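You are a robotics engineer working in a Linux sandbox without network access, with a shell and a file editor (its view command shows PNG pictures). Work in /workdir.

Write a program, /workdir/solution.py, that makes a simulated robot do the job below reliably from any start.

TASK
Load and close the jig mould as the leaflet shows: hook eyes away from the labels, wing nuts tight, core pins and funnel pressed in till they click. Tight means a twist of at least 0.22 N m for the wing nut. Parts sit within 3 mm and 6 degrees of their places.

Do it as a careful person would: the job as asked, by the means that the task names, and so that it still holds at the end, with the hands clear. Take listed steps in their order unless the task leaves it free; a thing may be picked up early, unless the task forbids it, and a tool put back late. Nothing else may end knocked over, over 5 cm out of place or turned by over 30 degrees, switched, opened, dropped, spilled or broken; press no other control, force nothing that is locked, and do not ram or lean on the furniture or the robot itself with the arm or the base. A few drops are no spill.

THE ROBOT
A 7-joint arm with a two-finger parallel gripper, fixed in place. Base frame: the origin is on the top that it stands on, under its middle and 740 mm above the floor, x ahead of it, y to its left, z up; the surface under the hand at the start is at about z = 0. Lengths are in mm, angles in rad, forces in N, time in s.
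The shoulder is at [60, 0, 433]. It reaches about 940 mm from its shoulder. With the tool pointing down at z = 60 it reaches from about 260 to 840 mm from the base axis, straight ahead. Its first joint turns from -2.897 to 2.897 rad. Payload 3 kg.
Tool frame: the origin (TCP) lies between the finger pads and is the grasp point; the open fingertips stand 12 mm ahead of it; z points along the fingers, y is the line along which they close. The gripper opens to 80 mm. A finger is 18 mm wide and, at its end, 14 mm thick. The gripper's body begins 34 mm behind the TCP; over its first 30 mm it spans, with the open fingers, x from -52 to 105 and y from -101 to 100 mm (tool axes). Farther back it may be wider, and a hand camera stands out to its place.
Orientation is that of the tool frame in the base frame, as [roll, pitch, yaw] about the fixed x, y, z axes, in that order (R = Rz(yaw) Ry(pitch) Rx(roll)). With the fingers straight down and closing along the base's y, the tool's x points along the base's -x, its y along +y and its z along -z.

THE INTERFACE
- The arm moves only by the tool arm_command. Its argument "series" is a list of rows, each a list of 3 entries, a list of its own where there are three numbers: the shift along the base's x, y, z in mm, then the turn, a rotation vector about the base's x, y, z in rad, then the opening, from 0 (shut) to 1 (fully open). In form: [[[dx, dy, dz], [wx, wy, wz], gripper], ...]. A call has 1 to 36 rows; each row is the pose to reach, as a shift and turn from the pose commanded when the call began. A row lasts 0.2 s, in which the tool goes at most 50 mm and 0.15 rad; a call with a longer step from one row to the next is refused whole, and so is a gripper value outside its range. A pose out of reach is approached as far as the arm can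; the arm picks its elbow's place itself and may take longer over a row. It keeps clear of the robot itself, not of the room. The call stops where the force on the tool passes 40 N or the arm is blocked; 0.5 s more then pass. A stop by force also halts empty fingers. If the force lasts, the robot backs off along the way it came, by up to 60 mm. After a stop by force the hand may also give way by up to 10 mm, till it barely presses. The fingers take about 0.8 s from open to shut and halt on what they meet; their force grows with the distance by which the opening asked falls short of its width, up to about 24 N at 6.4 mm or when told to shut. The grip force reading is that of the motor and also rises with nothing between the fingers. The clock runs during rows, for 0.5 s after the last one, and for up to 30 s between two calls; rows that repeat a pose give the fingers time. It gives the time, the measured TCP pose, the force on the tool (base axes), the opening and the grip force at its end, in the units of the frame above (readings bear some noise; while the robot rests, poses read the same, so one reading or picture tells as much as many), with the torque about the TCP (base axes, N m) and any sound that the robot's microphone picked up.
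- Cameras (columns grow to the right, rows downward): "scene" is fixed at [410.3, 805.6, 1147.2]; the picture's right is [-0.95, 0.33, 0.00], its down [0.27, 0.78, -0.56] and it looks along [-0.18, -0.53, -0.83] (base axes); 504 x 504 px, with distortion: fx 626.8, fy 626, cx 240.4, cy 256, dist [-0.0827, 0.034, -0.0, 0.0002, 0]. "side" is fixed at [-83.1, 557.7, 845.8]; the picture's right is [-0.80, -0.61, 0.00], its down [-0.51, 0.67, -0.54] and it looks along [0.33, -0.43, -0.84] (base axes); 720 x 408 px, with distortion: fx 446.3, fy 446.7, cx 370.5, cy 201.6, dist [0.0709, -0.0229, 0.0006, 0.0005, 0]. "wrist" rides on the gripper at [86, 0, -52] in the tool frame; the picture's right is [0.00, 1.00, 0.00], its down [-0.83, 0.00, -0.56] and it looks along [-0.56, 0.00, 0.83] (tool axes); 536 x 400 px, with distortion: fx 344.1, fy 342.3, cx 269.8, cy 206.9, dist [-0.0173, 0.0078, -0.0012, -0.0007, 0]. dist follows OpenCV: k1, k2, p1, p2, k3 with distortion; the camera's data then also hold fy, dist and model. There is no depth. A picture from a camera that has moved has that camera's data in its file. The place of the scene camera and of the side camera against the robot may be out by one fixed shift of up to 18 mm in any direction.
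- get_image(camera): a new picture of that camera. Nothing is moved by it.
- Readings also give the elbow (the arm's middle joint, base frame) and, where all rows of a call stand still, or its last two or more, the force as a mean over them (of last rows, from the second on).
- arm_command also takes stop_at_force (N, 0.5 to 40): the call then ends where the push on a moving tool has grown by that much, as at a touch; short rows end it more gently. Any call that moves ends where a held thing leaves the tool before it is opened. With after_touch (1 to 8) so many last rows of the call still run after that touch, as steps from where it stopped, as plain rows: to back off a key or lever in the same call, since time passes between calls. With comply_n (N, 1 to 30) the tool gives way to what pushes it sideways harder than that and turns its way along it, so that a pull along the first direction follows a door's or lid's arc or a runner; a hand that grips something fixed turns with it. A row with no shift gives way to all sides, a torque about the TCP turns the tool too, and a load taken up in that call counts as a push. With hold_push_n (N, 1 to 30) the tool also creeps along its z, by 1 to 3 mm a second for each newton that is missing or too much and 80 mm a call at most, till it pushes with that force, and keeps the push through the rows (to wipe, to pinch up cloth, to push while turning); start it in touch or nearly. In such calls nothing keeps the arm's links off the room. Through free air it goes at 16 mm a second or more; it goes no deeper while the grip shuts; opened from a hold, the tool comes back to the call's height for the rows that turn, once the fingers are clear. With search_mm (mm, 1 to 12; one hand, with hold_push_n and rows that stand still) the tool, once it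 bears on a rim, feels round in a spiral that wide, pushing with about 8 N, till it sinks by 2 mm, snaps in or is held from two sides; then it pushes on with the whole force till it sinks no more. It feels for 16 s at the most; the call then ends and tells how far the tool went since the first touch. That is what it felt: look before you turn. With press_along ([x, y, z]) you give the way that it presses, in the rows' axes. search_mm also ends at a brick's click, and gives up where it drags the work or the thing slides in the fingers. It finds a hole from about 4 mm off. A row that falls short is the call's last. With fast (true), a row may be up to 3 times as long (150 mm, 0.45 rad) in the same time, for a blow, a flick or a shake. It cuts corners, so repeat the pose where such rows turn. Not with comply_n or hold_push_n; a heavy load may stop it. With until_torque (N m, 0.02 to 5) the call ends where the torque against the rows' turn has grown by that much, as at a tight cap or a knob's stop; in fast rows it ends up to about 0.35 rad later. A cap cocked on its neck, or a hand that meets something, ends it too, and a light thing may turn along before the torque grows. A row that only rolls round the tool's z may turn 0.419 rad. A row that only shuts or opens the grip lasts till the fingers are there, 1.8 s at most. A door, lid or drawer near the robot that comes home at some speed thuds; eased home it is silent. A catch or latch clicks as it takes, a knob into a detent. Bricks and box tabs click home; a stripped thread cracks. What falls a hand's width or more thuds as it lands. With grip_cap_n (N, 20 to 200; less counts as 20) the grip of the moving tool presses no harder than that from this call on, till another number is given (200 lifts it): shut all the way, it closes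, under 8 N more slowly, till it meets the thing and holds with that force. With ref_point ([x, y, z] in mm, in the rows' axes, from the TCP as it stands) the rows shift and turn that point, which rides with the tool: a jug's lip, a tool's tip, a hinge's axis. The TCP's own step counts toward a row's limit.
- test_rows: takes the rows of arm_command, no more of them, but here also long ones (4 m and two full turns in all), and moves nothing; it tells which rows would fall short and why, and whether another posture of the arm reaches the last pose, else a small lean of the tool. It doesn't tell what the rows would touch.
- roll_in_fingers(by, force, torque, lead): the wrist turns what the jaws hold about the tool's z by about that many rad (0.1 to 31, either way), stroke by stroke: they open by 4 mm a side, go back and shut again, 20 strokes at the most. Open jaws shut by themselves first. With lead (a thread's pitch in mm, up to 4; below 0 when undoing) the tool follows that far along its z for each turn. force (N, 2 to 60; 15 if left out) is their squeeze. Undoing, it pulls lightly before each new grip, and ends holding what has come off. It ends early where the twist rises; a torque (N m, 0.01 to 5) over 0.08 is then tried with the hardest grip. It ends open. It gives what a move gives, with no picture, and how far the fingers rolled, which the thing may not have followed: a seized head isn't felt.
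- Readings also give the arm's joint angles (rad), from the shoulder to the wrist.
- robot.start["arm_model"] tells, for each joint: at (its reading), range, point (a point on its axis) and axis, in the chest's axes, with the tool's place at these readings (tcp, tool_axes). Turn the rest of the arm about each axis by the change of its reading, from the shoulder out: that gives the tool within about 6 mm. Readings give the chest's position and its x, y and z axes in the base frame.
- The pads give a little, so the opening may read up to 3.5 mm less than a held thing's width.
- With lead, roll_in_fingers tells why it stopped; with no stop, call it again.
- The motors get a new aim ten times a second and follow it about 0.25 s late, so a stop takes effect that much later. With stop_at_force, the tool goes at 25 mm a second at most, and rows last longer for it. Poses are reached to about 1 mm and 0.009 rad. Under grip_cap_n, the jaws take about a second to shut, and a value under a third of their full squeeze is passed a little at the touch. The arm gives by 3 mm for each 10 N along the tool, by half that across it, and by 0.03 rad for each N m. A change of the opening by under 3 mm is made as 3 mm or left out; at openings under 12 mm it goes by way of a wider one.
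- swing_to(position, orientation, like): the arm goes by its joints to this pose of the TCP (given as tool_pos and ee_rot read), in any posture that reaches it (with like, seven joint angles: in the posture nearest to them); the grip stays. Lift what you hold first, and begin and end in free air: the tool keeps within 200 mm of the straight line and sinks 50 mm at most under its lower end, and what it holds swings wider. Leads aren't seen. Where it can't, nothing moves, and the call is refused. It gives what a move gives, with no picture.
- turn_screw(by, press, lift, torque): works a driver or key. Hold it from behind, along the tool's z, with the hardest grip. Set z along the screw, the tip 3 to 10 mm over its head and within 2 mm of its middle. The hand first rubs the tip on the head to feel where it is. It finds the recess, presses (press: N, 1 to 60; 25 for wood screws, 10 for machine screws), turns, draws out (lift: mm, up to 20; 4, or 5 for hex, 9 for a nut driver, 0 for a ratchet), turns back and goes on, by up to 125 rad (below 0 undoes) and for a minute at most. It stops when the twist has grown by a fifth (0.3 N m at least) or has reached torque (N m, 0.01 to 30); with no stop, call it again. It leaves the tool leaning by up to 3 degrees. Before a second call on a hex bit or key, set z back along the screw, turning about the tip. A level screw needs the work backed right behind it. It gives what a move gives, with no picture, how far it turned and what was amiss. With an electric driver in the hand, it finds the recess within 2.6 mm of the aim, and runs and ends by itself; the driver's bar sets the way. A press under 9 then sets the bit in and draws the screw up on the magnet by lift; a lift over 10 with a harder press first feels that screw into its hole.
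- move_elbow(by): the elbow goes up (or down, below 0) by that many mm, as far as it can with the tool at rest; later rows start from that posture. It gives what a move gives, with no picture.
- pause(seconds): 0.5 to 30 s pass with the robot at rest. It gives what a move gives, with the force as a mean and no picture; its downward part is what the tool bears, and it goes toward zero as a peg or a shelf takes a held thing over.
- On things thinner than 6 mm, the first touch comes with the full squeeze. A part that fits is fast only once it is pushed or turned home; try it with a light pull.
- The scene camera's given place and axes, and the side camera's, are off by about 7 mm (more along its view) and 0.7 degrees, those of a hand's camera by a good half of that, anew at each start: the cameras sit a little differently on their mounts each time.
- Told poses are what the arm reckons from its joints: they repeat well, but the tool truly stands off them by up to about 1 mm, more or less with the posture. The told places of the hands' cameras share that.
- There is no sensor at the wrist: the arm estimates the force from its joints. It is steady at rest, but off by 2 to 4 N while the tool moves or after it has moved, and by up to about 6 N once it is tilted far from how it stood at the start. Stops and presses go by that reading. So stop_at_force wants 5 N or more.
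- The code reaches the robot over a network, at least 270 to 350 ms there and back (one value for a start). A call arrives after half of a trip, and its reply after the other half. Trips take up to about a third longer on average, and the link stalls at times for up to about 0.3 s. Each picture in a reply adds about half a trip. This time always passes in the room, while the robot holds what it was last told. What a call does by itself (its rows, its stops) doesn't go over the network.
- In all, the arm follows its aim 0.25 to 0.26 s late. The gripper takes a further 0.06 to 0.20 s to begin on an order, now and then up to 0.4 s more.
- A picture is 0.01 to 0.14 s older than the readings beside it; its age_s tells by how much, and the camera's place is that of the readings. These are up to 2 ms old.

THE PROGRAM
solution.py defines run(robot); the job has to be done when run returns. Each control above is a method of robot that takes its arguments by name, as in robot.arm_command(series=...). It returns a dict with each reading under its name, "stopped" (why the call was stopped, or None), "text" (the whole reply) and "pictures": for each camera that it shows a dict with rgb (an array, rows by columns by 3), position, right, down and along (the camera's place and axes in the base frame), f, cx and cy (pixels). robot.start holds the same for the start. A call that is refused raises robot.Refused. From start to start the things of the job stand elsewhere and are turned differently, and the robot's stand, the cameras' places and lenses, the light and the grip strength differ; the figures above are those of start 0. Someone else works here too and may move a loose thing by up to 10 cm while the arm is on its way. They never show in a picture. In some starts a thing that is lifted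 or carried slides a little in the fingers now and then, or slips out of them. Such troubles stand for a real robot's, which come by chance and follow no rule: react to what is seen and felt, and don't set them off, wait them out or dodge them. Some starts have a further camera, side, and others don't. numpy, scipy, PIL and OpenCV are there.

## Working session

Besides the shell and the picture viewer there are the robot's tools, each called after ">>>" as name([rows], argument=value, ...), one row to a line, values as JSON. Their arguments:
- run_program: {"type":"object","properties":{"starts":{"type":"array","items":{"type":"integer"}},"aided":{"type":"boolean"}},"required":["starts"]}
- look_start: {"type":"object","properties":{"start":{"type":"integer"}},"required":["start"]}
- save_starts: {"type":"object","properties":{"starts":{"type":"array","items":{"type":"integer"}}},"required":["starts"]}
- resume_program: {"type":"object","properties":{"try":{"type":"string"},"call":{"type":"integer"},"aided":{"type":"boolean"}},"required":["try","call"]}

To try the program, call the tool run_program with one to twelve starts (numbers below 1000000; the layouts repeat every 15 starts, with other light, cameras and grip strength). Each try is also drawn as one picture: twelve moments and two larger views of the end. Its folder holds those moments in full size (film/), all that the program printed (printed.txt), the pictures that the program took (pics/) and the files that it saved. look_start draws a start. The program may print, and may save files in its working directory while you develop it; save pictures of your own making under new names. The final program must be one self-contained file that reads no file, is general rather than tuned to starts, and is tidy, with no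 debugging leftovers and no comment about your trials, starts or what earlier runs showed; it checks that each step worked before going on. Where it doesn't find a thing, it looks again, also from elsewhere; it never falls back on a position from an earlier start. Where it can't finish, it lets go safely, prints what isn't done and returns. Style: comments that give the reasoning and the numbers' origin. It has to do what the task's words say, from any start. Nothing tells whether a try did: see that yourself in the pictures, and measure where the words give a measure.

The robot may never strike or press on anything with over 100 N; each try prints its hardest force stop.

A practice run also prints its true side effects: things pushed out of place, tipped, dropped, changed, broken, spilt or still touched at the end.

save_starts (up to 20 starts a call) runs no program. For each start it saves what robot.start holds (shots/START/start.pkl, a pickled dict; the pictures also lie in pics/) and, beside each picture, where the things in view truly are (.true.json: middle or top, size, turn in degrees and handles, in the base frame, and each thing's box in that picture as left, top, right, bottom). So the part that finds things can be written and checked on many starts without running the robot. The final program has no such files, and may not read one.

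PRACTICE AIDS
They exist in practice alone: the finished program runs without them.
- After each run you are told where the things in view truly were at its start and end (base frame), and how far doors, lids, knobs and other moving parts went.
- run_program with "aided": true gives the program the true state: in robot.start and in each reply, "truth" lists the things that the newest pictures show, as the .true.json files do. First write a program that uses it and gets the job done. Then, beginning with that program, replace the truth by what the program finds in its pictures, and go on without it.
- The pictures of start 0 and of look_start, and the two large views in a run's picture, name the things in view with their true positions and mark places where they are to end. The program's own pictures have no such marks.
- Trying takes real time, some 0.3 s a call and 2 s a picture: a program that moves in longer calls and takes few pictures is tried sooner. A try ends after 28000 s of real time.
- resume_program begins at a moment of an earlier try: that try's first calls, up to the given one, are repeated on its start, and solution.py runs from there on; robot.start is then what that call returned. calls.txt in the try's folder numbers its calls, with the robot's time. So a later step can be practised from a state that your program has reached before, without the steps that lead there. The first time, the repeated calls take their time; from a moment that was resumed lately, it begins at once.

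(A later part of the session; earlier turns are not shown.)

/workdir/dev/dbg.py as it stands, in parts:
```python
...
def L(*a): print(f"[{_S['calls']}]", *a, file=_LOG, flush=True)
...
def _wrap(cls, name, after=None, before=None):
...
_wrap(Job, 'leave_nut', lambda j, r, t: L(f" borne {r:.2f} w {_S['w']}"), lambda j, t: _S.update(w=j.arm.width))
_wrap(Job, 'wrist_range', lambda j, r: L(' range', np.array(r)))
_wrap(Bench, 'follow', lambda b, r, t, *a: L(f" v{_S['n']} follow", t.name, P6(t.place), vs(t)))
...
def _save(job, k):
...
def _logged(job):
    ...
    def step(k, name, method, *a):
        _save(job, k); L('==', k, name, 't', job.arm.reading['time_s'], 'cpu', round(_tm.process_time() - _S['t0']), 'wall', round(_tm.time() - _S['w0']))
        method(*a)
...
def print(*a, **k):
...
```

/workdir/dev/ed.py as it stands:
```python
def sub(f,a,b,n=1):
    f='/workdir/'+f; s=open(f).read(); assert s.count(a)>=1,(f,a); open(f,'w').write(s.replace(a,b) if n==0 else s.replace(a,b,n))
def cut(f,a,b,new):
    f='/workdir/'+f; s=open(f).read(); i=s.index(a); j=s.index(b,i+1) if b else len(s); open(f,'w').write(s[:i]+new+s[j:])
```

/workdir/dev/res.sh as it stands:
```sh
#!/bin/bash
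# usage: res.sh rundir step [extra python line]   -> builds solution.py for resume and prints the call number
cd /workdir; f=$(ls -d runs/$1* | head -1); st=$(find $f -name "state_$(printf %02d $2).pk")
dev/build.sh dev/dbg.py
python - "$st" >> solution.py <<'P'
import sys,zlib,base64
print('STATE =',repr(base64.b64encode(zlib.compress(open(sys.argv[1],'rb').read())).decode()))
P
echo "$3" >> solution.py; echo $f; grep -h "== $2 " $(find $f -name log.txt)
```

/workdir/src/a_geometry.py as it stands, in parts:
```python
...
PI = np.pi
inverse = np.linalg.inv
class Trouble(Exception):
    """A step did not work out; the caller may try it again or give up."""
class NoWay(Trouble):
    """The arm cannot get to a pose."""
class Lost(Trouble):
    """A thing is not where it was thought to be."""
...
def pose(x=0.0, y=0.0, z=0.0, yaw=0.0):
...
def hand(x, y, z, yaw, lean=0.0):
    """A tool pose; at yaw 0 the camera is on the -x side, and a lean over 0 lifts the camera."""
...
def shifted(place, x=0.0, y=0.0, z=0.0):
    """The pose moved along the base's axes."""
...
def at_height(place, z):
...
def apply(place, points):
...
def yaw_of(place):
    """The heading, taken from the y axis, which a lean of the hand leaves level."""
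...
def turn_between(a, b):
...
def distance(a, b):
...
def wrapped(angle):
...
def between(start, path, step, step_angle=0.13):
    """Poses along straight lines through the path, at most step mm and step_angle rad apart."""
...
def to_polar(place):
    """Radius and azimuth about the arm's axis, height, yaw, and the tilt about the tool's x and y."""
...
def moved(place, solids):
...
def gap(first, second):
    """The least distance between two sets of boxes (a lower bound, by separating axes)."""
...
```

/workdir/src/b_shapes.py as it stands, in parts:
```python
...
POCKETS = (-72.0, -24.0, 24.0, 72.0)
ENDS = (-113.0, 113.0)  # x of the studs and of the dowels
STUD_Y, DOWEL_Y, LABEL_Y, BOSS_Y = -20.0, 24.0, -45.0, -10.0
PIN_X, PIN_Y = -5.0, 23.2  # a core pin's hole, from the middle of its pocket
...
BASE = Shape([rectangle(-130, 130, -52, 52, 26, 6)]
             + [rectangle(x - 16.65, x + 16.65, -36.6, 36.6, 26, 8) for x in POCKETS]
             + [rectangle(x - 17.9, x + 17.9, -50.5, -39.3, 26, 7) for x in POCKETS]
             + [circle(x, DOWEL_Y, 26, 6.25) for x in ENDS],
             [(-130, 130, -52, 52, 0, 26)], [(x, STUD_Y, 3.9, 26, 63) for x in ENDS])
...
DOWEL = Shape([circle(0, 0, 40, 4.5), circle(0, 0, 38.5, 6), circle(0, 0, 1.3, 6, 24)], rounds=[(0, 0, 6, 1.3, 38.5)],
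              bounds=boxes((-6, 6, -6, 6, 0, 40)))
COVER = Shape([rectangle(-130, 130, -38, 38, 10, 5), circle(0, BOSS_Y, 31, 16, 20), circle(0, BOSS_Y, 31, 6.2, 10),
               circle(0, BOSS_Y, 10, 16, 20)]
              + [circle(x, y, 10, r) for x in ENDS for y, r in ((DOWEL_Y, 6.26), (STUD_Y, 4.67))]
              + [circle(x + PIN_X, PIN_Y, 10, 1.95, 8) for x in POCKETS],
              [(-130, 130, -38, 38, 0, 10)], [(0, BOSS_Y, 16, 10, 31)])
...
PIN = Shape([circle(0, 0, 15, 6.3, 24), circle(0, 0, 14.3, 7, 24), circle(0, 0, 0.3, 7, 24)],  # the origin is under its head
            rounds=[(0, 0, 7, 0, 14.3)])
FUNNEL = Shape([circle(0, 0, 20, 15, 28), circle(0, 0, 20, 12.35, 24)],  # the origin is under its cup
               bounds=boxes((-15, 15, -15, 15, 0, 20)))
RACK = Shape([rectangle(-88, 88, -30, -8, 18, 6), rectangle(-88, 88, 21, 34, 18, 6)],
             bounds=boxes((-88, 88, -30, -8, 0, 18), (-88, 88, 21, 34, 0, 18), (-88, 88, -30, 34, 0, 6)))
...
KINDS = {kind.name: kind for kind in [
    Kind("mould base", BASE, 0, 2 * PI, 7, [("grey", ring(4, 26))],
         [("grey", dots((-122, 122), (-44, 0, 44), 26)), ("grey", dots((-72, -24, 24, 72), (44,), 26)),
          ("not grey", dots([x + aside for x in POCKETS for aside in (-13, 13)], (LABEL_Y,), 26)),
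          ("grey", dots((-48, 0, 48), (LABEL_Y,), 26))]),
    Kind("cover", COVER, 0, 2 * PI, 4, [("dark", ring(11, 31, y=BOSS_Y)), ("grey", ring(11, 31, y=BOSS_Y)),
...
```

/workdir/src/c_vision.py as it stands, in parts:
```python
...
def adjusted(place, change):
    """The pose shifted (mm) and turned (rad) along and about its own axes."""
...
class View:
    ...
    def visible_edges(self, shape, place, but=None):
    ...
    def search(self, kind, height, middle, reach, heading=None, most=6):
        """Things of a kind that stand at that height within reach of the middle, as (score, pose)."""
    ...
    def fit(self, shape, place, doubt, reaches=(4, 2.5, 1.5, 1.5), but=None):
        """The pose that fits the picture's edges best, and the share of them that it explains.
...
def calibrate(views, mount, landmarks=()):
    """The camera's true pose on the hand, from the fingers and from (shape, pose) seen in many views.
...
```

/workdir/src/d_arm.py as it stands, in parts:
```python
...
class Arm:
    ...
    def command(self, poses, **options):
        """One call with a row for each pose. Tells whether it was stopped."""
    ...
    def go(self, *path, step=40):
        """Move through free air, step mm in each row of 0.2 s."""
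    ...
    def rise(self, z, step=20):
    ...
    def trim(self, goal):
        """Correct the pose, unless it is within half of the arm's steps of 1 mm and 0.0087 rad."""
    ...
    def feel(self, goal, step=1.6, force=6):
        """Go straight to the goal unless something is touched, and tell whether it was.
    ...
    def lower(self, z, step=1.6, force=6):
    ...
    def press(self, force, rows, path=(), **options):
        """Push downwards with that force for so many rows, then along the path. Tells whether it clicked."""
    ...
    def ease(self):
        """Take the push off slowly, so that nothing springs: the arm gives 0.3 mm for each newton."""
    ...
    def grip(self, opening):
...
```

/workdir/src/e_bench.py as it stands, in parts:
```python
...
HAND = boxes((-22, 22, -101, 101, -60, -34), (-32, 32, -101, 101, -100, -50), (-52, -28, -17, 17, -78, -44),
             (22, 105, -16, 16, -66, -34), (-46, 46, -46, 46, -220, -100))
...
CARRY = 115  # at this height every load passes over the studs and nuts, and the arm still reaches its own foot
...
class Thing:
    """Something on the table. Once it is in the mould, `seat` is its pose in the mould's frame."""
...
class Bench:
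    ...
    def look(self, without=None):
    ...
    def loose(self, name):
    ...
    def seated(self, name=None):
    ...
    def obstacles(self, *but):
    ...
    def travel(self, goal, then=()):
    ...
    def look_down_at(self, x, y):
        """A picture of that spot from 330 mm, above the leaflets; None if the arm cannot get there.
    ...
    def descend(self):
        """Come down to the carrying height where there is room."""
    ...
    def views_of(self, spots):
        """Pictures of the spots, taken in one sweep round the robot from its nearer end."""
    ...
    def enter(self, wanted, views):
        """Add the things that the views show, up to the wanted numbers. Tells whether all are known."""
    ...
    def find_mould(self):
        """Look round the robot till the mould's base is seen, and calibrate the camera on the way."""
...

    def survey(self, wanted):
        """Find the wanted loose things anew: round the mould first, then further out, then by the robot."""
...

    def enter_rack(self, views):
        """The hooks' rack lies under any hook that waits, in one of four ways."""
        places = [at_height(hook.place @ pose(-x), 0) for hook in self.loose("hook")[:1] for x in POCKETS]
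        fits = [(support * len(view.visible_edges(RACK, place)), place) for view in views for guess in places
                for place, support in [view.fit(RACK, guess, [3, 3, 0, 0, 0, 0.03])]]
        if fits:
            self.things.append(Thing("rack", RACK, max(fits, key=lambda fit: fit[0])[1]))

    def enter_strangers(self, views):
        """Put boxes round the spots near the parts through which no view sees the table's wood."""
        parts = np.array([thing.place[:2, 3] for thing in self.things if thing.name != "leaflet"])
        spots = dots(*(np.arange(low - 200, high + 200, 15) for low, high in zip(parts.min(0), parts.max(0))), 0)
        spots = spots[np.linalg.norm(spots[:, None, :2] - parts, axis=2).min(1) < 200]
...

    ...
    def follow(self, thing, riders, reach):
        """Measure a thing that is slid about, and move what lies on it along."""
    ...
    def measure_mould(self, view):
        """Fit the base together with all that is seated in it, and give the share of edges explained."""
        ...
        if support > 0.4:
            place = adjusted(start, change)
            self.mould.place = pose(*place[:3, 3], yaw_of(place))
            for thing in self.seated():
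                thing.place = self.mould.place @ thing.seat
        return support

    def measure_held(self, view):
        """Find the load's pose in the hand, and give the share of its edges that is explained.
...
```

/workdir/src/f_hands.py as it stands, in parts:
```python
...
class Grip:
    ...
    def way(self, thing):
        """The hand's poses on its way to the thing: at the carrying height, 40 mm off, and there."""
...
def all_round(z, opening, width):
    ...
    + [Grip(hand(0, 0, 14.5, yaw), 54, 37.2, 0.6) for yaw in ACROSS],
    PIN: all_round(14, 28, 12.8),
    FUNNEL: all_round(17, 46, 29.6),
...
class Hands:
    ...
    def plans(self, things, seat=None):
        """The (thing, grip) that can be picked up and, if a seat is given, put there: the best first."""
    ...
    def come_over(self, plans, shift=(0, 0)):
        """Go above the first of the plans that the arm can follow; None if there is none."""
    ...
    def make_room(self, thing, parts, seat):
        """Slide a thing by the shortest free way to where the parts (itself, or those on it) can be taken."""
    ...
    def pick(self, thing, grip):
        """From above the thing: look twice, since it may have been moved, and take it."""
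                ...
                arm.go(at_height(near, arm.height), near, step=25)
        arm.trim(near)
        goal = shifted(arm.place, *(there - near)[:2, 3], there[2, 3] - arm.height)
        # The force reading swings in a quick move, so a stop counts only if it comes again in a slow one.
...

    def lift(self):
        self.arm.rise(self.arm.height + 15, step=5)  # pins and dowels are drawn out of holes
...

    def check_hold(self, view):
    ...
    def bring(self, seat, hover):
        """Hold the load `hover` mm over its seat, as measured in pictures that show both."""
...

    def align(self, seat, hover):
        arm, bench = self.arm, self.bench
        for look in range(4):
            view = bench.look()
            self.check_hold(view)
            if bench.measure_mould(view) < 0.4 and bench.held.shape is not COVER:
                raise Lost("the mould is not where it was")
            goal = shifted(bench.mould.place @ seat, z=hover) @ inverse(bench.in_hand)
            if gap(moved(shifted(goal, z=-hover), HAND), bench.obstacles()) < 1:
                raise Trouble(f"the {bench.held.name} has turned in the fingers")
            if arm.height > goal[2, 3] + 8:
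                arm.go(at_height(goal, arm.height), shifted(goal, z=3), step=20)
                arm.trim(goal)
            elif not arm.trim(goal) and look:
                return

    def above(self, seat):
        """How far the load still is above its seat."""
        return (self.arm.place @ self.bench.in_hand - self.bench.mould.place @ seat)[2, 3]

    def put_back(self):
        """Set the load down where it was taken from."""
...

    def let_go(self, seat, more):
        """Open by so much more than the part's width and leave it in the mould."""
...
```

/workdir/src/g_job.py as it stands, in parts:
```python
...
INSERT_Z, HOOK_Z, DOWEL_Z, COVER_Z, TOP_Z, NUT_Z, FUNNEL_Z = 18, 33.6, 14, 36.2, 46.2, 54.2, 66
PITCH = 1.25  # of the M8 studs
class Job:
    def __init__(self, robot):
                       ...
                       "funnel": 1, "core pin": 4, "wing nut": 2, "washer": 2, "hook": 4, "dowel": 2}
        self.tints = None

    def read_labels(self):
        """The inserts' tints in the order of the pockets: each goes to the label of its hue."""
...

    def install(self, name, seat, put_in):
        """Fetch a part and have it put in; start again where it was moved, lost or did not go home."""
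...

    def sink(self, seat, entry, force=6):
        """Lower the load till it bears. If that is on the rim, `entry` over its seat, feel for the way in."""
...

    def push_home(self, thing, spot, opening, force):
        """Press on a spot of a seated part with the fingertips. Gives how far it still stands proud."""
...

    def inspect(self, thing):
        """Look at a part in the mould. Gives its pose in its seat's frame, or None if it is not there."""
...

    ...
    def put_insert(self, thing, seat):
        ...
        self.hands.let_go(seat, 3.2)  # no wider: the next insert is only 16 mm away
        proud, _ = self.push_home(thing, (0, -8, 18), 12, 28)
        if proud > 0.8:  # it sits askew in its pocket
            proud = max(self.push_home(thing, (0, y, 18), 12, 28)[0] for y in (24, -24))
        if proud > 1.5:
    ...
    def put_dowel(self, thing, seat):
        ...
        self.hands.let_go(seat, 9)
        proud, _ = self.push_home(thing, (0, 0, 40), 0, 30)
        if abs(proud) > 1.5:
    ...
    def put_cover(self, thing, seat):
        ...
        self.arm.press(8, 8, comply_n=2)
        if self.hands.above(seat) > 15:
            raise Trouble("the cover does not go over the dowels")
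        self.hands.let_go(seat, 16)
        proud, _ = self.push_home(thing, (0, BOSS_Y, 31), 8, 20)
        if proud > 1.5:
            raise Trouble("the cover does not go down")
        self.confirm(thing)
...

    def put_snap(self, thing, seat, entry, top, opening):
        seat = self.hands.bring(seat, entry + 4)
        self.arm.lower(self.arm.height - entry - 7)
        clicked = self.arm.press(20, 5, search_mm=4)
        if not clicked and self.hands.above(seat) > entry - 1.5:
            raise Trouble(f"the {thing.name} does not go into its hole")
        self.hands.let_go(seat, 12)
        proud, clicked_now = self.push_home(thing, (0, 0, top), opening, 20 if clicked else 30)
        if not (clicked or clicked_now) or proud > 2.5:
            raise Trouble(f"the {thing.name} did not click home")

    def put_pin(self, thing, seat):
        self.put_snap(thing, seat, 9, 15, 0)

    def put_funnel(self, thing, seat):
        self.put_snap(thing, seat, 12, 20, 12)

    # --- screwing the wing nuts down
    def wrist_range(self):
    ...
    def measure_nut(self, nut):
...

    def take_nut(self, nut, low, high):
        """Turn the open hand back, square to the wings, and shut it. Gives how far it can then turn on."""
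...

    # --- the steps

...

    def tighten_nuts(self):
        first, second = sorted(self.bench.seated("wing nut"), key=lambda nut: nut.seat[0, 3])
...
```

View /workdir/view/m1.png

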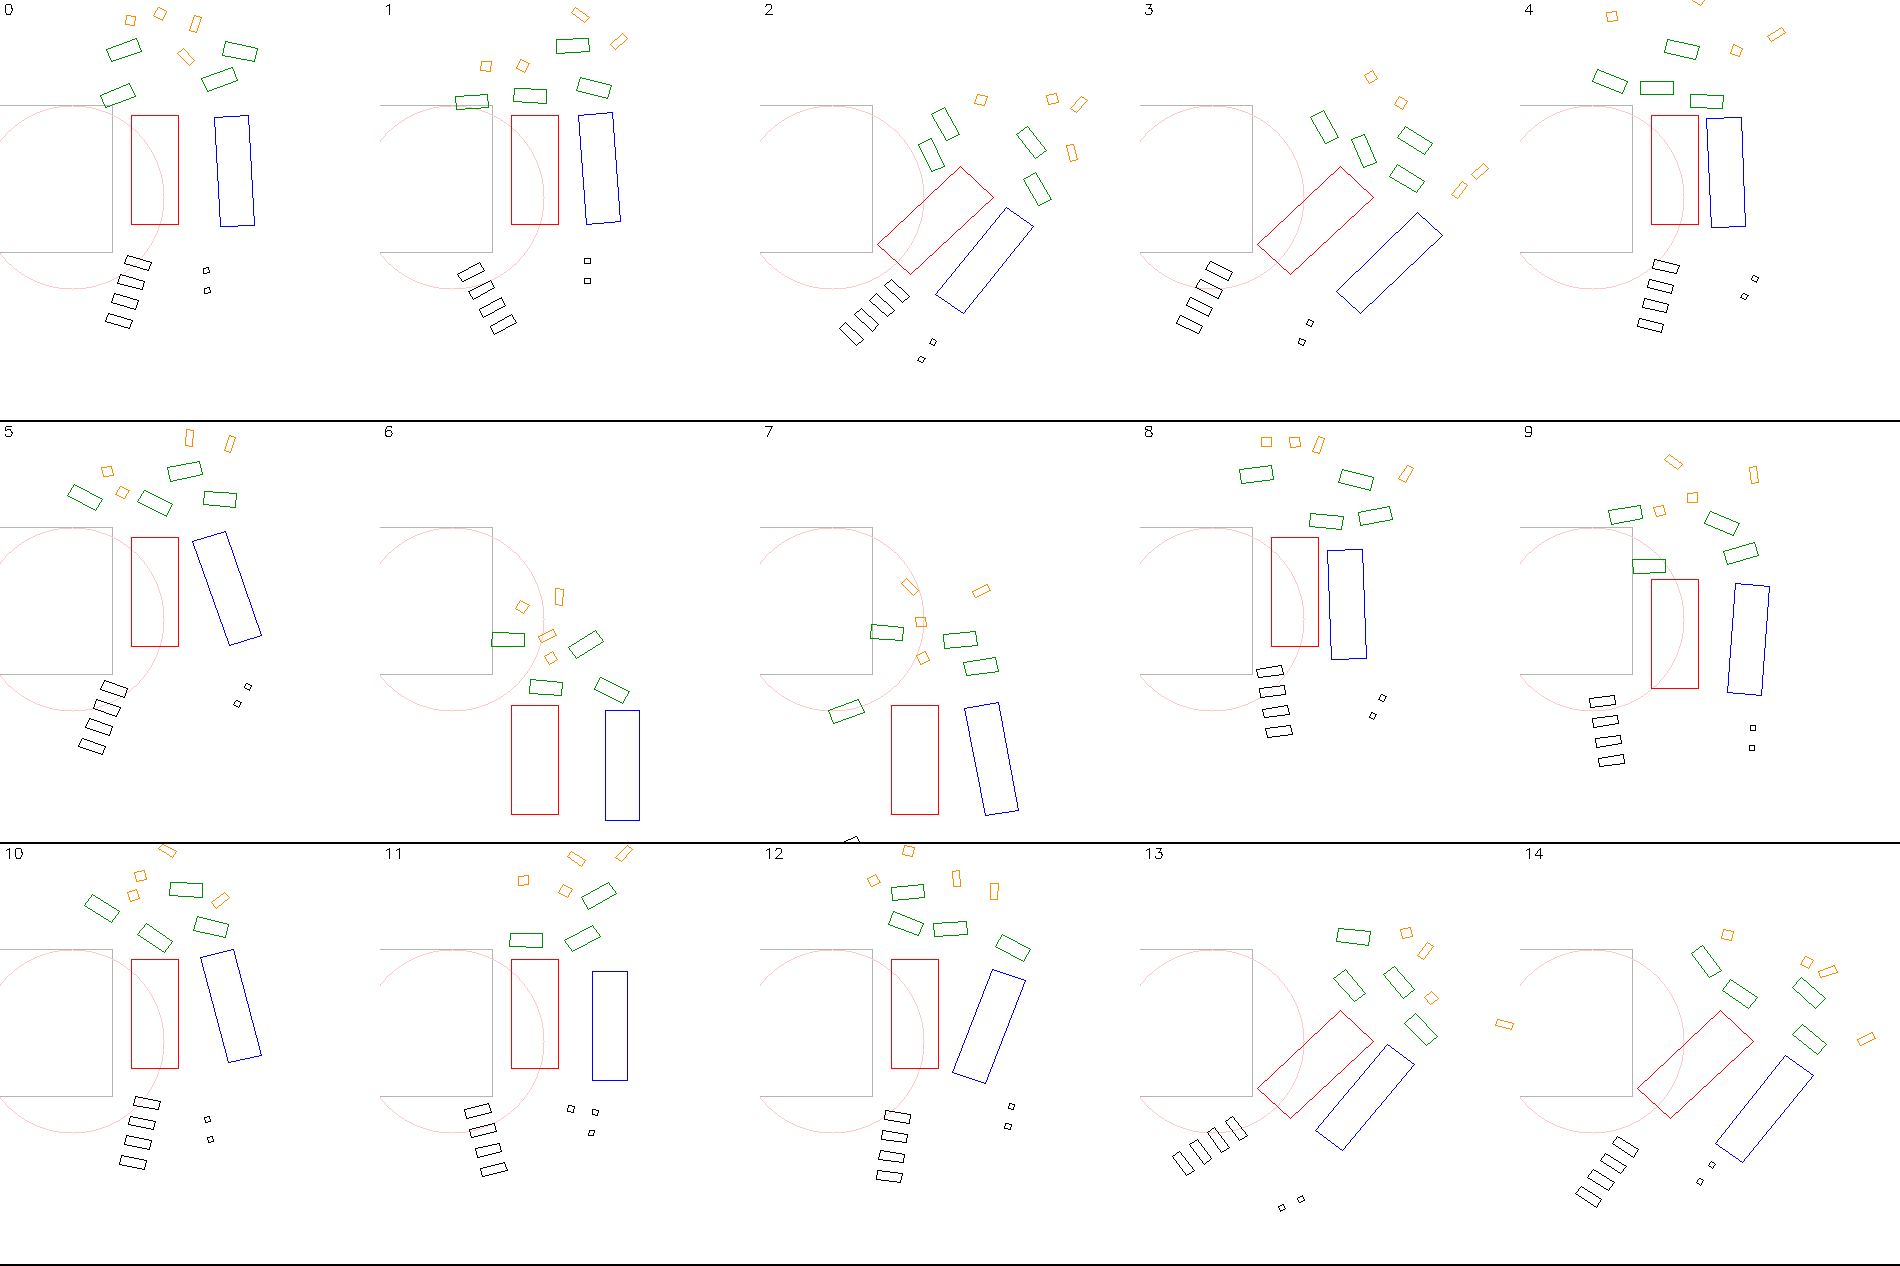

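```bash
cd /workdir/dev; python - <<'E'
from ed import *
# ---- bench
cut('src/e_bench.py','    def survey(self, wanted):','    def enter_rack','''    def find_mould_again(self):
        """Seek the mould round its last place, by its cover once that is on."""
        top = (self.seated("cover") or [self.mould])[0]
        for x, y in ((0, 0), (0, 90), (-110, 40), (110, 40)):
            view = self.look_down_at(*apply(self.mould.place, (x, y, 0))[:2])
            if view is None:
                continue
            if self.measure_mould(view) > 0.4:
                return
            view.things = []
            for score, place in view.search(KINDS[top.name], top.place[2, 3], top.place[:2, 3], 150)[:1]:
                if score > 0.35:
                    self.move_mould(at_height(place, 0))
                    self.mould.home = self.mould.place
                    return
        raise Trouble("the mould was not found again")

    def survey(self, wanted):
        """Find the wanted loose things anew: round the mould first, then further out, then by the robot."""
        first = self.mould is None
        views = self.find_mould() if first else self.find_mould_again() or []
        self.things = [thing for thing in self.things if thing.name not in wanted or thing.seat is not None]
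        rounds = [[(-290, -60), (-290, 120), (0, 190), (280, 100), (280, -60)],
                  [(-430, -150), (-450, 50), (-330, 270), (-130, 60), (130, 60), (330, 270), (450, 50), (430, -170)]]
        for spots in rounds:
            views += self.views_of(apply(self.mould.place, [(*spot, 0) for spot in spots])[:, :2])
            if first and spots is rounds[0]:
                self.mount = calibrate(views, self.mount, [(BASE, self.mould.place)])
                self.enter({"leaflet": 1}, views)
            if self.enter(wanted, views):
                break
        self.views = views
        self.enter_rack(views)
        if first:
            self.enter_strangers(views)
        self.descend()

''')
cut('src/e_bench.py','    def enter_rack','    def enter_strangers','''    def enter_rack(self, views):
        """The hooks' rack lies under any hook that waits, in one of four ways."""
        places = [at_height(hook.place @ pose(-x), 0) for hook in self.loose("hook")[:1] for x in POCKETS]
        fits = [(support * len(view.visible_edges(RACK, place)), place) for view in views for guess in places
                for place, support in [view.fit(RACK, guess, [3, 3, 0, 0, 0, 0.03])]]
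        if fits:
            place = max(fits, key=lambda fit: fit[0])[1]
            if not self.loose("rack"):
                self.things.append(Thing("rack", RACK, place))
            self.loose("rack")[0].place = place

''')
sub('src/e_bench.py','''            place = adjusted(start, change)
            self.mould.place = pose(*place[:3, 3], yaw_of(place))
            for thing in self.seated():
                thing.place = self.mould.place @ thing.seat
        return support
''','''            self.move_mould(adjusted(start, change))
        return support

    def move_mould(self, place):
        self.mould.place = pose(*place[:3, 3], yaw_of(place))
        for thing in self.seated():
            thing.place = self.mould.place @ thing.seat
''')
# ---- hands
cut('src/f_hands.py','    def align(self','    def above','''    def align(self, seat, hover):
        arm, bench = self.arm, self.bench
        for _ in range(5):
            view = bench.look()
            self.check_hold(view)
            if bench.measure_mould(view) < 0.4 and bench.held.shape is not COVER:
                raise Lost("the mould is not where it was")
            goal = shifted(bench.mould.place @ seat, z=hover) @ inverse(bench.in_hand)
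            if gap(moved(shifted(goal, z=-hover), HAND), bench.obstacles()) < 1:
                raise Trouble(f"the {bench.held.name} has turned in the fingers")
            settled = distance(arm.place, goal) < 2 and np.linalg.norm(turn_between(arm.place, goal)) < 0.03
            if arm.height > goal[2, 3] + 8:
                arm.go(at_height(goal, arm.height), shifted(goal, z=3), step=20)
            if arm.trim(goal) and settled:
                arm.trim(goal)
            if settled:
                return
        raise Trouble(f"the {bench.held.name} does not keep still in the fingers")

''')
cut('src/f_hands.py','    def put_back(self','    def let_go','''    def holds(self):
        return self.bench.held is not None and self.arm.width > self.grip.width / 2

    def put_back(self):
        """Set the load down where it was taken from, which may be a hole in a holder."""
        arm, bench, thing = self.arm, self.bench, self.bench.held
        arm.ease()
        self.lift()
        bench.measure_held(bench.look())
        there = self.origin @ inverse(bench.in_hand)
        bench.travel(at_height(there, CARRY), [there])
        arm.go(shifted(there, z=20), step=20)
        arm.trim(shifted(there, z=20))
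        arm.lower(there[2, 3] - 3)
        if thing.shape in (DOWEL, PIN, FUNNEL) and arm.height > there[2, 3] + 4:
            arm.press(10, 5, search_mm=4)
        thing.place, bench.held = self.origin, None
        arm.grip(self.grip.opening)
        arm.go(arm.place @ pose(z=-40), step=15)

    def draw_mould(self, goal):
        """Slide the covered mould along the table, by the cover's boss, till its middle is at the goal."""
        arm, bench = self.arm, self.bench
        cover = bench.seated("cover")[0]
        plan = self.come_over(self.plans([cover]), goal - bench.mould.place[:2, 3])
        if plan is None:
            raise NoWay("no way to the cover's boss")
        arm.grip(plan[1].opening)
        if bench.measure_mould(bench.look()) < 0.4:
            raise Lost("the mould is not where it was")
        _, near, there = plan[1].way(cover)
        arm.go(near, step=20)
        self.close_on(cover, plan[1], near, there)
        shift = goal - bench.mould.place[:2, 3]
        arm.command(between(arm.place, [shifted(arm.place, *shift)], 5))
        bench.move_mould(shifted(bench.mould.place, *(arm.place - there)[:2, 3]))
        arm.grip(80)
        arm.rise(CARRY)
        bench.follow(cover, [], 12)
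        bench.move_mould(cover.place @ inverse(cover.seat))

''')
cut('src/f_hands.py','        arm.trim(near)\n        goal','    def lift','''        self.close_on(thing, grip, near, there)
        # The pads centre and square the part across themselves; along them it stays as it lay.
        x, _, z = (inverse(arm.place) @ there)[:3, 3]
        bench.held, bench.in_hand, self.grip, self.origin = thing, pose(x, 0, z) @ inverse(grip.place), grip, thing.place

    def close_on(self, thing, grip, near, there):
        arm = self.arm
        arm.trim(near)
        goal = shifted(arm.place, *(there - near)[:2, 3], there[2, 3] - arm.height)
        # The force reading swings in a quick move, so a stop counts only if it comes again in a slow one.
        if arm.feel(goal, step=4, force=7) and arm.feel(goal) and distance(arm.place, goal) > 1.5:
            arm.go(near, step=15)
            raise Lost(f"the fingers touched something on their way to the {thing.name}")
        if abs(arm.grip(0) - grip.width) > 2:
            arm.grip(grip.opening)
            arm.go(near, step=15)
            raise Lost(f"the fingers did not close on the {thing.name}")

''')
sub('src/f_hands.py',"PIN: all_round(14, 28, 12.8)","PIN: all_round(14.5, 28, 12.8)")
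# ---- job
cut('src/g_job.py','    def install(self','    def sink','''    def persist(self, method, *arguments):
        """Do a step; where it goes wrong, put the load down, look round and begin it again."""
        for tries_left in range(7, -1, -1):
            try:
                return method(*arguments)
            except (Trouble, self.arm.robot.Refused) as trouble:
                if not tries_left or self.bench.mould is None:
                    raise
                print(f"Trying again: {trouble}.")
                self.empty_hand()
                if not isinstance(trouble, NoWay):
                    self.arm.grip(80)
                    self.bench.survey(self.wanted)

    def empty_hand(self):
        arm, bench = self.arm, self.bench
        if self.hands.holds():
            self.hands.put_back()
        elif bench.held:
            bench.things.remove(bench.held)
            bench.held = None
        arm.ease()
        if arm.width > arm.opening + 1:
            arm.grip(arm.width + 6)
        arm.rise(CARRY)

    def install(self, name, seat, put_in):
        """Fetch a part and have it put in."""
        bench, hands = self.bench, self.hands
        for _ in range(4):
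            parts = bench.loose(name)
            if not parts:
                raise Lost(f"no {name} is in sight")
            plan = hands.come_over(plan for plan in hands.plans(parts, seat) if (*plan, id(seat)) not in self.dead_ends)
            if plan:
                break
            hands.make_room(bench.loose("rack")[0] if name == "hook" else parts[0], parts, seat)
        else:
            raise NoWay(f"no way to the {name}")
        hands.pick(*plan)
        try:
            hands.lift()
            put_in(plan[0], seat)
        except NoWay:
            self.dead_ends.append((*plan, id(seat)))
            raise
        except Trouble:
            plan[0].seat = None
            raise
        self.wanted[name] -= 1

''')
sub('src/g_job.py','        self.tints = None\n','        self.tints = None\n        self.dead_ends = []  # grips in which a seat was out of reach\n')
cut('src/g_job.py','    def push_home','    def inspect','''    def push_home(self, thing, spot, opening, force, entry):
        """Press on a spot of a seated part with the fingertips, unless it stands `entry` proud, on the rim.

        Gives how far it is still proud, and whether it clicked.
        """
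        arm = self.arm
        top = apply(thing.place, spot)
        arm.grip(opening)
        over = hand(*top[:2], top[2] + 12 + entry + 4, yaw_of(arm.place))
        arm.rise(over[2, 3])
        arm.go(at_height(over, arm.height), over, step=15)
        arm.lower(top[2] + 12 - 3, step=1.3)
        clicked = arm.height - 12 - top[2] < entry - 1.5 and arm.press(force, 8)
        proud = arm.height - 12 - top[2]
        arm.ease()
        arm.rise(arm.height + 25, step=12)
        return proud, clicked

''')
sub('src/g_job.py','self.push_home(thing, (0, -8, 18), 12, 28)','self.push_home(thing, (0, -8, 18), 12, 28, 8)')
sub('src/g_job.py','self.push_home(thing, (0, y, 18), 12, 28)','self.push_home(thing, (0, y, 18), 12, 28, 8)')
sub('src/g_job.py','self.push_home(thing, (0, 0, 40), 0, 30)','self.push_home(thing, (0, 0, 40), 0, 30, 12)')
sub('src/g_job.py','''        if self.hands.above(seat) > 15:
            raise Trouble("the cover does not go over the dowels")
        self.hands.let_go(seat, 16)
        proud, _ = self.push_home(thing, (0, BOSS_Y, 31), 8, 20)
        if proud > 1.5:
''','''        proud = self.hands.above(seat)
        if proud > 15:
            raise Trouble("the cover does not go over the dowels")
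        self.hands.let_go(seat, 16)
        if abs(proud) > 1.2 and self.push_home(thing, (0, BOSS_Y, 31), 8, 20, 17)[0] > 1.8:
''')
cut('src/g_job.py','    def put_snap','    def put_pin','''    def put_snap(self, thing, seat, entry, top, opening):
        arm, hands = self.arm, self.hands
        seat = hands.bring(seat, entry + 4)
        arm.lower(arm.height - entry - 7)
        clicked = arm.press(20, 5, search_mm=4)
        clicked = arm.press(18, 4) or clicked
        proud = hands.above(seat)
        if not clicked and proud > entry - 1.5:
            raise Trouble(f"the {thing.name} does not go into its hole")
        hands.let_go(seat, 12)
        for force in (28, 30):
            if not clicked:
                proud, clicked = self.push_home(thing, (0, 0, top), opening, force, entry)
        if not clicked or proud > 3:
            raise Trouble(f"the {thing.name} did not click home")

''')
cut('src/g_job.py','    def take_nut','    # --- the steps','''    def take_nut(self, nut, low, high, every):
        """Turn the open hand back, square to the wings, and shut it. Gives how far it can then turn on.

        The pads hold the hub `every` half turn and the wings' tips in between.
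        """
        arm = self.arm
        now = (low + high) / 2 + wrapped(yaw_of(arm.place) - (low + high) / 2)
        start = min(high, high + 0.3 - (high + 0.3 - yaw_of(nut.place)) % every)  # 0.3 rad off they still square it
        self.twist(start - now, 0.4)
        arm.trim(hand(*nut.place[:2, 3], self.bench.mould.place[2, 3] + NUT_Z + 16, yaw_of(arm.place)))
        arm.grip(0)
        return start - low

    def leave_nut(self, nut):
        """Open the hand. Gives the twist that it bore till then: the reading's error stays while the arm rests."""
        arm = self.arm
        nut.place = pose(*nut.place[:3, 3], yaw_of(arm.place) + PI / 2 * (arm.width > 26))
        twist = arm.reading["torque"][2]
        arm.grip(50)
        return twist - arm.reading["torque"][2]

    def screw(self, end, tight):
        """Screw the nut on that stud down, till it is tight or only till it is 1.2 mm over its washer."""
        nut = min(self.bench.seated("wing nut"), key=lambda nut: abs(nut.seat[0, 3] - end))
        self.go_to_nut(nut)
        low, high = yaw_of(self.arm.place) + np.array(self.wrist_range())
        if high - low < 2:
            raise Trouble("no room to turn the wing nut")
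        for _ in range(20):
            due = (self.measure_nut(nut) - (0.2 if tight else 1.2)) * 2 * PI / PITCH
            if due < 1.5 or self.run_down(nut, due, low, high) > 0.15:
                break
        else:
            raise Trouble("the wing nut does not go down")
        if tight:
            self.tighten(nut, low, high)

    def run_down(self, nut, due, low, high):
        """Turn the nut by that angle in up to four strokes. Gives the twist of the last one."""
        for _ in range(4):
            angle = min(self.take_nut(nut, low, high, PI / 2), due, 5)
            self.twist(-angle, 0.3, until_torque=0.45)
            borne, due = self.leave_nut(nut), due - angle
            if due < 0.6 or borne > 0.15:
                break
        return borne

    def tighten(self, nut, low, high):
        """The twist is read to about 0.04 N m, so 0.4 leaves a wide margin over the 0.22 that are asked."""
        arm = self.arm
        for _ in range(10):
            room = self.take_nut(nut, low, high, PI if high - low > 4 else PI / 2)
            first = arm.reading["torque"][2]
            while room > 0.1 and arm.reading["torque"][2] - first < 0.6:
                step = min(room, 0.5 if arm.reading["torque"][2] - first < 0.3 else 0.25)
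                self.twist(-step, 0.125, until_torque=0.7)
                room -= step
            borne = self.leave_nut(nut)
            if self.measure_nut(nut) < 1.5 and borne > 0.4:
                return
        raise Trouble("the wing nut does not get tight")

''')
cut('src/g_job.py','    def tighten_nuts',None,'''    def draw_mould_out(self):
        """The hand can turn right round a stud only from 228 mm off the arm's axis. The cover has left room behind."""
        bench, mould = self.bench, self.bench.mould
        others = np.vstack([bench.obstacles(mould, *bench.seated()), bench.strangers])
        least, place = min(4, gap(moved(mould.place, BASE.boxes), others) - 0.5), mould.place
        while min(to_polar(place @ pose(x, STUD_Y))[0] for x in ENDS) < 228 and distance(place, mould.place) < 100:
            if gap(moved(place @ pose(y=5), BASE.boxes), others) < least:
                break
            place = place @ pose(y=5)
        if place is not mould.place:
            self.hands.draw_mould(place[:2, 3])

    def put_mould_back(self):
        mould = self.bench.mould
        if distance(mould.place, mould.home) > 15:
            self.hands.draw_mould(mould.home[:2, 3])
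        if distance(mould.place, mould.home) > 15:
            raise Trouble("the mould does not go back to its place")

    def steps(self):
        """The job in the leaflet's order, as (name, method, arguments)."""
        install = self.install
        return [("finding the parts", self.find_parts),
                *[(f"insert {k + 1}", self.load_insert, k) for k in range(4)],
                *[(f"hook {k + 1}", self.load_hook, k) for k in range(4)],
                ("putting the hooks' rack back", self.put_rack_back),
                *[(f"dowel {k + 1}", install, "dowel", pose(x, DOWEL_Y, DOWEL_Z), self.put_dowel) for k, x in enumerate(ENDS)],
                ("the cover", install, "cover", pose(z=COVER_Z), self.put_cover),
                ("drawing the mould out", self.draw_mould_out),
                *[(f"washer {k + 1}", install, "washer", pose(x, STUD_Y, TOP_Z), self.put_washer) for k, x in enumerate(ENDS)],
                ("wing nut 1", install, "wing nut", pose(ENDS[0], STUD_Y, NUT_Z), self.put_nut),
                # The studs stand outside the inserts that carry the cover, so one tight nut alone would tip it.
                ("running wing nut 1 down", self.screw, ENDS[0], False),
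                ("wing nut 2", install, "wing nut", pose(ENDS[1], STUD_Y, NUT_Z), self.put_nut),
                ("tightening wing nut 2", self.screw, ENDS[1], True),
                ("tightening wing nut 1", self.screw, ENDS[0], True),
                ("checking wing nut 2", self.screw, ENDS[1], True),
                ("putting the mould back", self.put_mould_back),
                *[(f"core pin {k + 1}", install, "core pin", pose(x + PIN_X, PIN_Y, TOP_Z), self.put_pin)
                  for k, x in enumerate(POCKETS)],
                ("the funnel", install, "funnel", pose(0, BOSS_Y, FUNNEL_Z), self.put_funnel),
                ("clearing the hand", self.bench.climb)]

    def give_up(self):
        """Leave nothing in the hand: if the load cannot go back, it is set down where it is."""
        try:
            self.empty_hand()
        except (Trouble, self.arm.robot.Refused):
            self.arm.lower(12)
            self.arm.grip(self.arm.width + 10)
            self.arm.command(between(self.arm.place, [shifted(self.arm.place, z=50)], 15))


def run(robot):
    job = Job(robot)
    steps = job.steps()
    for number, (_, *step) in enumerate(steps):
        try:
            job.persist(*step)
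        except (Trouble, robot.Refused) as trouble:
            print(f"Stopped: {trouble}. Not done: {', '.join(step[0] for step in steps[number:])}.")
            job.give_up()
            return
    print("The mould is loaded and closed.")
''')
sub('dev/dbg.py',"        _save(job, k); L('==', k,","        if k != _S.get('k'): _save(job, k)\n        _S['k'] = k; L('==', k,")
sub('dev/dbg.py',"'wall', round(_tm.time() - _S['w0']))","'wall', round(_tm.time() - _S['w0']), _tm.strftime('%H:%M') if k < 1 else '')")
sub('dev/dbg.py',"_wrap(Job, 'wrist_range'","_wrap(Hands, 'put_back', None, lambda h: L(' put back'))\n_wrap(Job, 'wrist_range'")
E
./res.sh 040 13 'TESTS=False'; python -c "import sys; sys.path.insert(0,'/workdir'); import os; os.chdir('/tmp'); import solution"
```

```text
runs/040_start15
[496] == 13 washer 1 t 815.9 cpu 12 wall 389
```

>>> resume_program(try="runs/040_start15", call=496, aided=true)

```text
start 15: the program ran to its end; ended at 1973 s after 804 calls; force stops 2, the hardest at 40 N; side effects: none; picture: runs/042_start15/film.png
truly, at the start (base frame, mm): mould base middle [245.0, 65.0, 32.0], turned -90.0 degrees; cavity insert middle [176.0, 350.0, 9.0], turned -70.0 degrees; heavy jig hook middle [206.0, -156.0, 19.0], turned -107.0 degrees; cavity insert middle [388.0, 281.0, 9.0], turned -69.0 degrees; heavy jig hook middle [192.0, -202.0, 19.0], turned -107.0 degrees; cavity insert middle [433.0, 347.0, 9.0], turned -102.0 degrees; heavy jig hook middle [178.0, -248.0, 19.0], turned -107.0 degrees; cavity insert middle [162.0, 242.0, 9.0], turned -67.0 degrees; heavy jig hook middle [165.0, -294.0, 19.0], turned -107.0 degrees; dowel pin middle [358.0, -174.0, 27.0], turned -85.0 degrees; dowel pin middle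 [361.0, -222.0, 27.0], turned -85.0 degrees; mould cover middle [421.0, 62.0, 16.0], turned -87.0 degrees; thick washer middle [190.0, 421.0, 4.0], turned -96.0 degrees; thick washer middle [256.0, 437.0, 4.0], turned -118.0 degrees; wing nut middle [314.0, 334.0, 11.0], turned -49.0 degrees; wing nut middle [335.0, 413.0, 11.0], turned -106.0 degrees
truly, at the end (base frame, mm): mould base middle [274.0, 59.0, 32.0], turned -93.0 degrees; cavity insert middle [278.0, 132.0, 27.0], turned -93.0 degrees; heavy jig hook middle [267.0, -11.0, 35.0], turned -93.0 degrees; cavity insert middle [276.0, 84.0, 27.0], turned -93.0 degrees; heavy jig hook middle [274.0, 133.0, 35.0], turned -93.0 degrees; cavity insert middle [273.0, 35.0, 27.0], turned -92.0 degrees; heavy jig hook middle [272.0, 85.0, 35.0], turned -93.0 degrees; cavity insert middle [271.0, -12.0, 27.0], turned -93.0 degrees; heavy jig hook middle [269.0, 37.0, 35.0], turned -93.0 degrees; dowel pin middle [292.0, -54.0, 34.0], turned 120.0 degrees; dowel pin middle [303.0, 171.0, 34.0], turned 143.0 degrees; mould cover middle [274.0, 60.0, 52.0], turned -93.0 degrees; thick washer middle [248.0, -52.0, 50.0], turned 22.0 degrees; thick washer middle [260.0, 173.0, 51.0], turned 0.0 degrees; wing nut middle [248.0, -53.0, 64.0], turned 178.0 degrees; wing nut middle [260.0, 173.0, 65.0], turned 146.0 degrees
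Trying again: the mould is not where it was.
Trying again: the wing nut is not seen on its stud.
Trying again: the wing nut is not seen on its stud.
Trying again: no room to turn the wing nut.
Trying again: no room to turn the wing nut.
Trying again: no room to turn the wing nut.
Trying again: no room to turn the wing nut.
Trying again: no room to turn the wing nut.
Stopped: no room to turn the wing nut. Not done: checking wing nut 2, putting the mould back, core pin 1, core pin 2, core pin 3, core pin 4, the funnel, clearing the hand.
```

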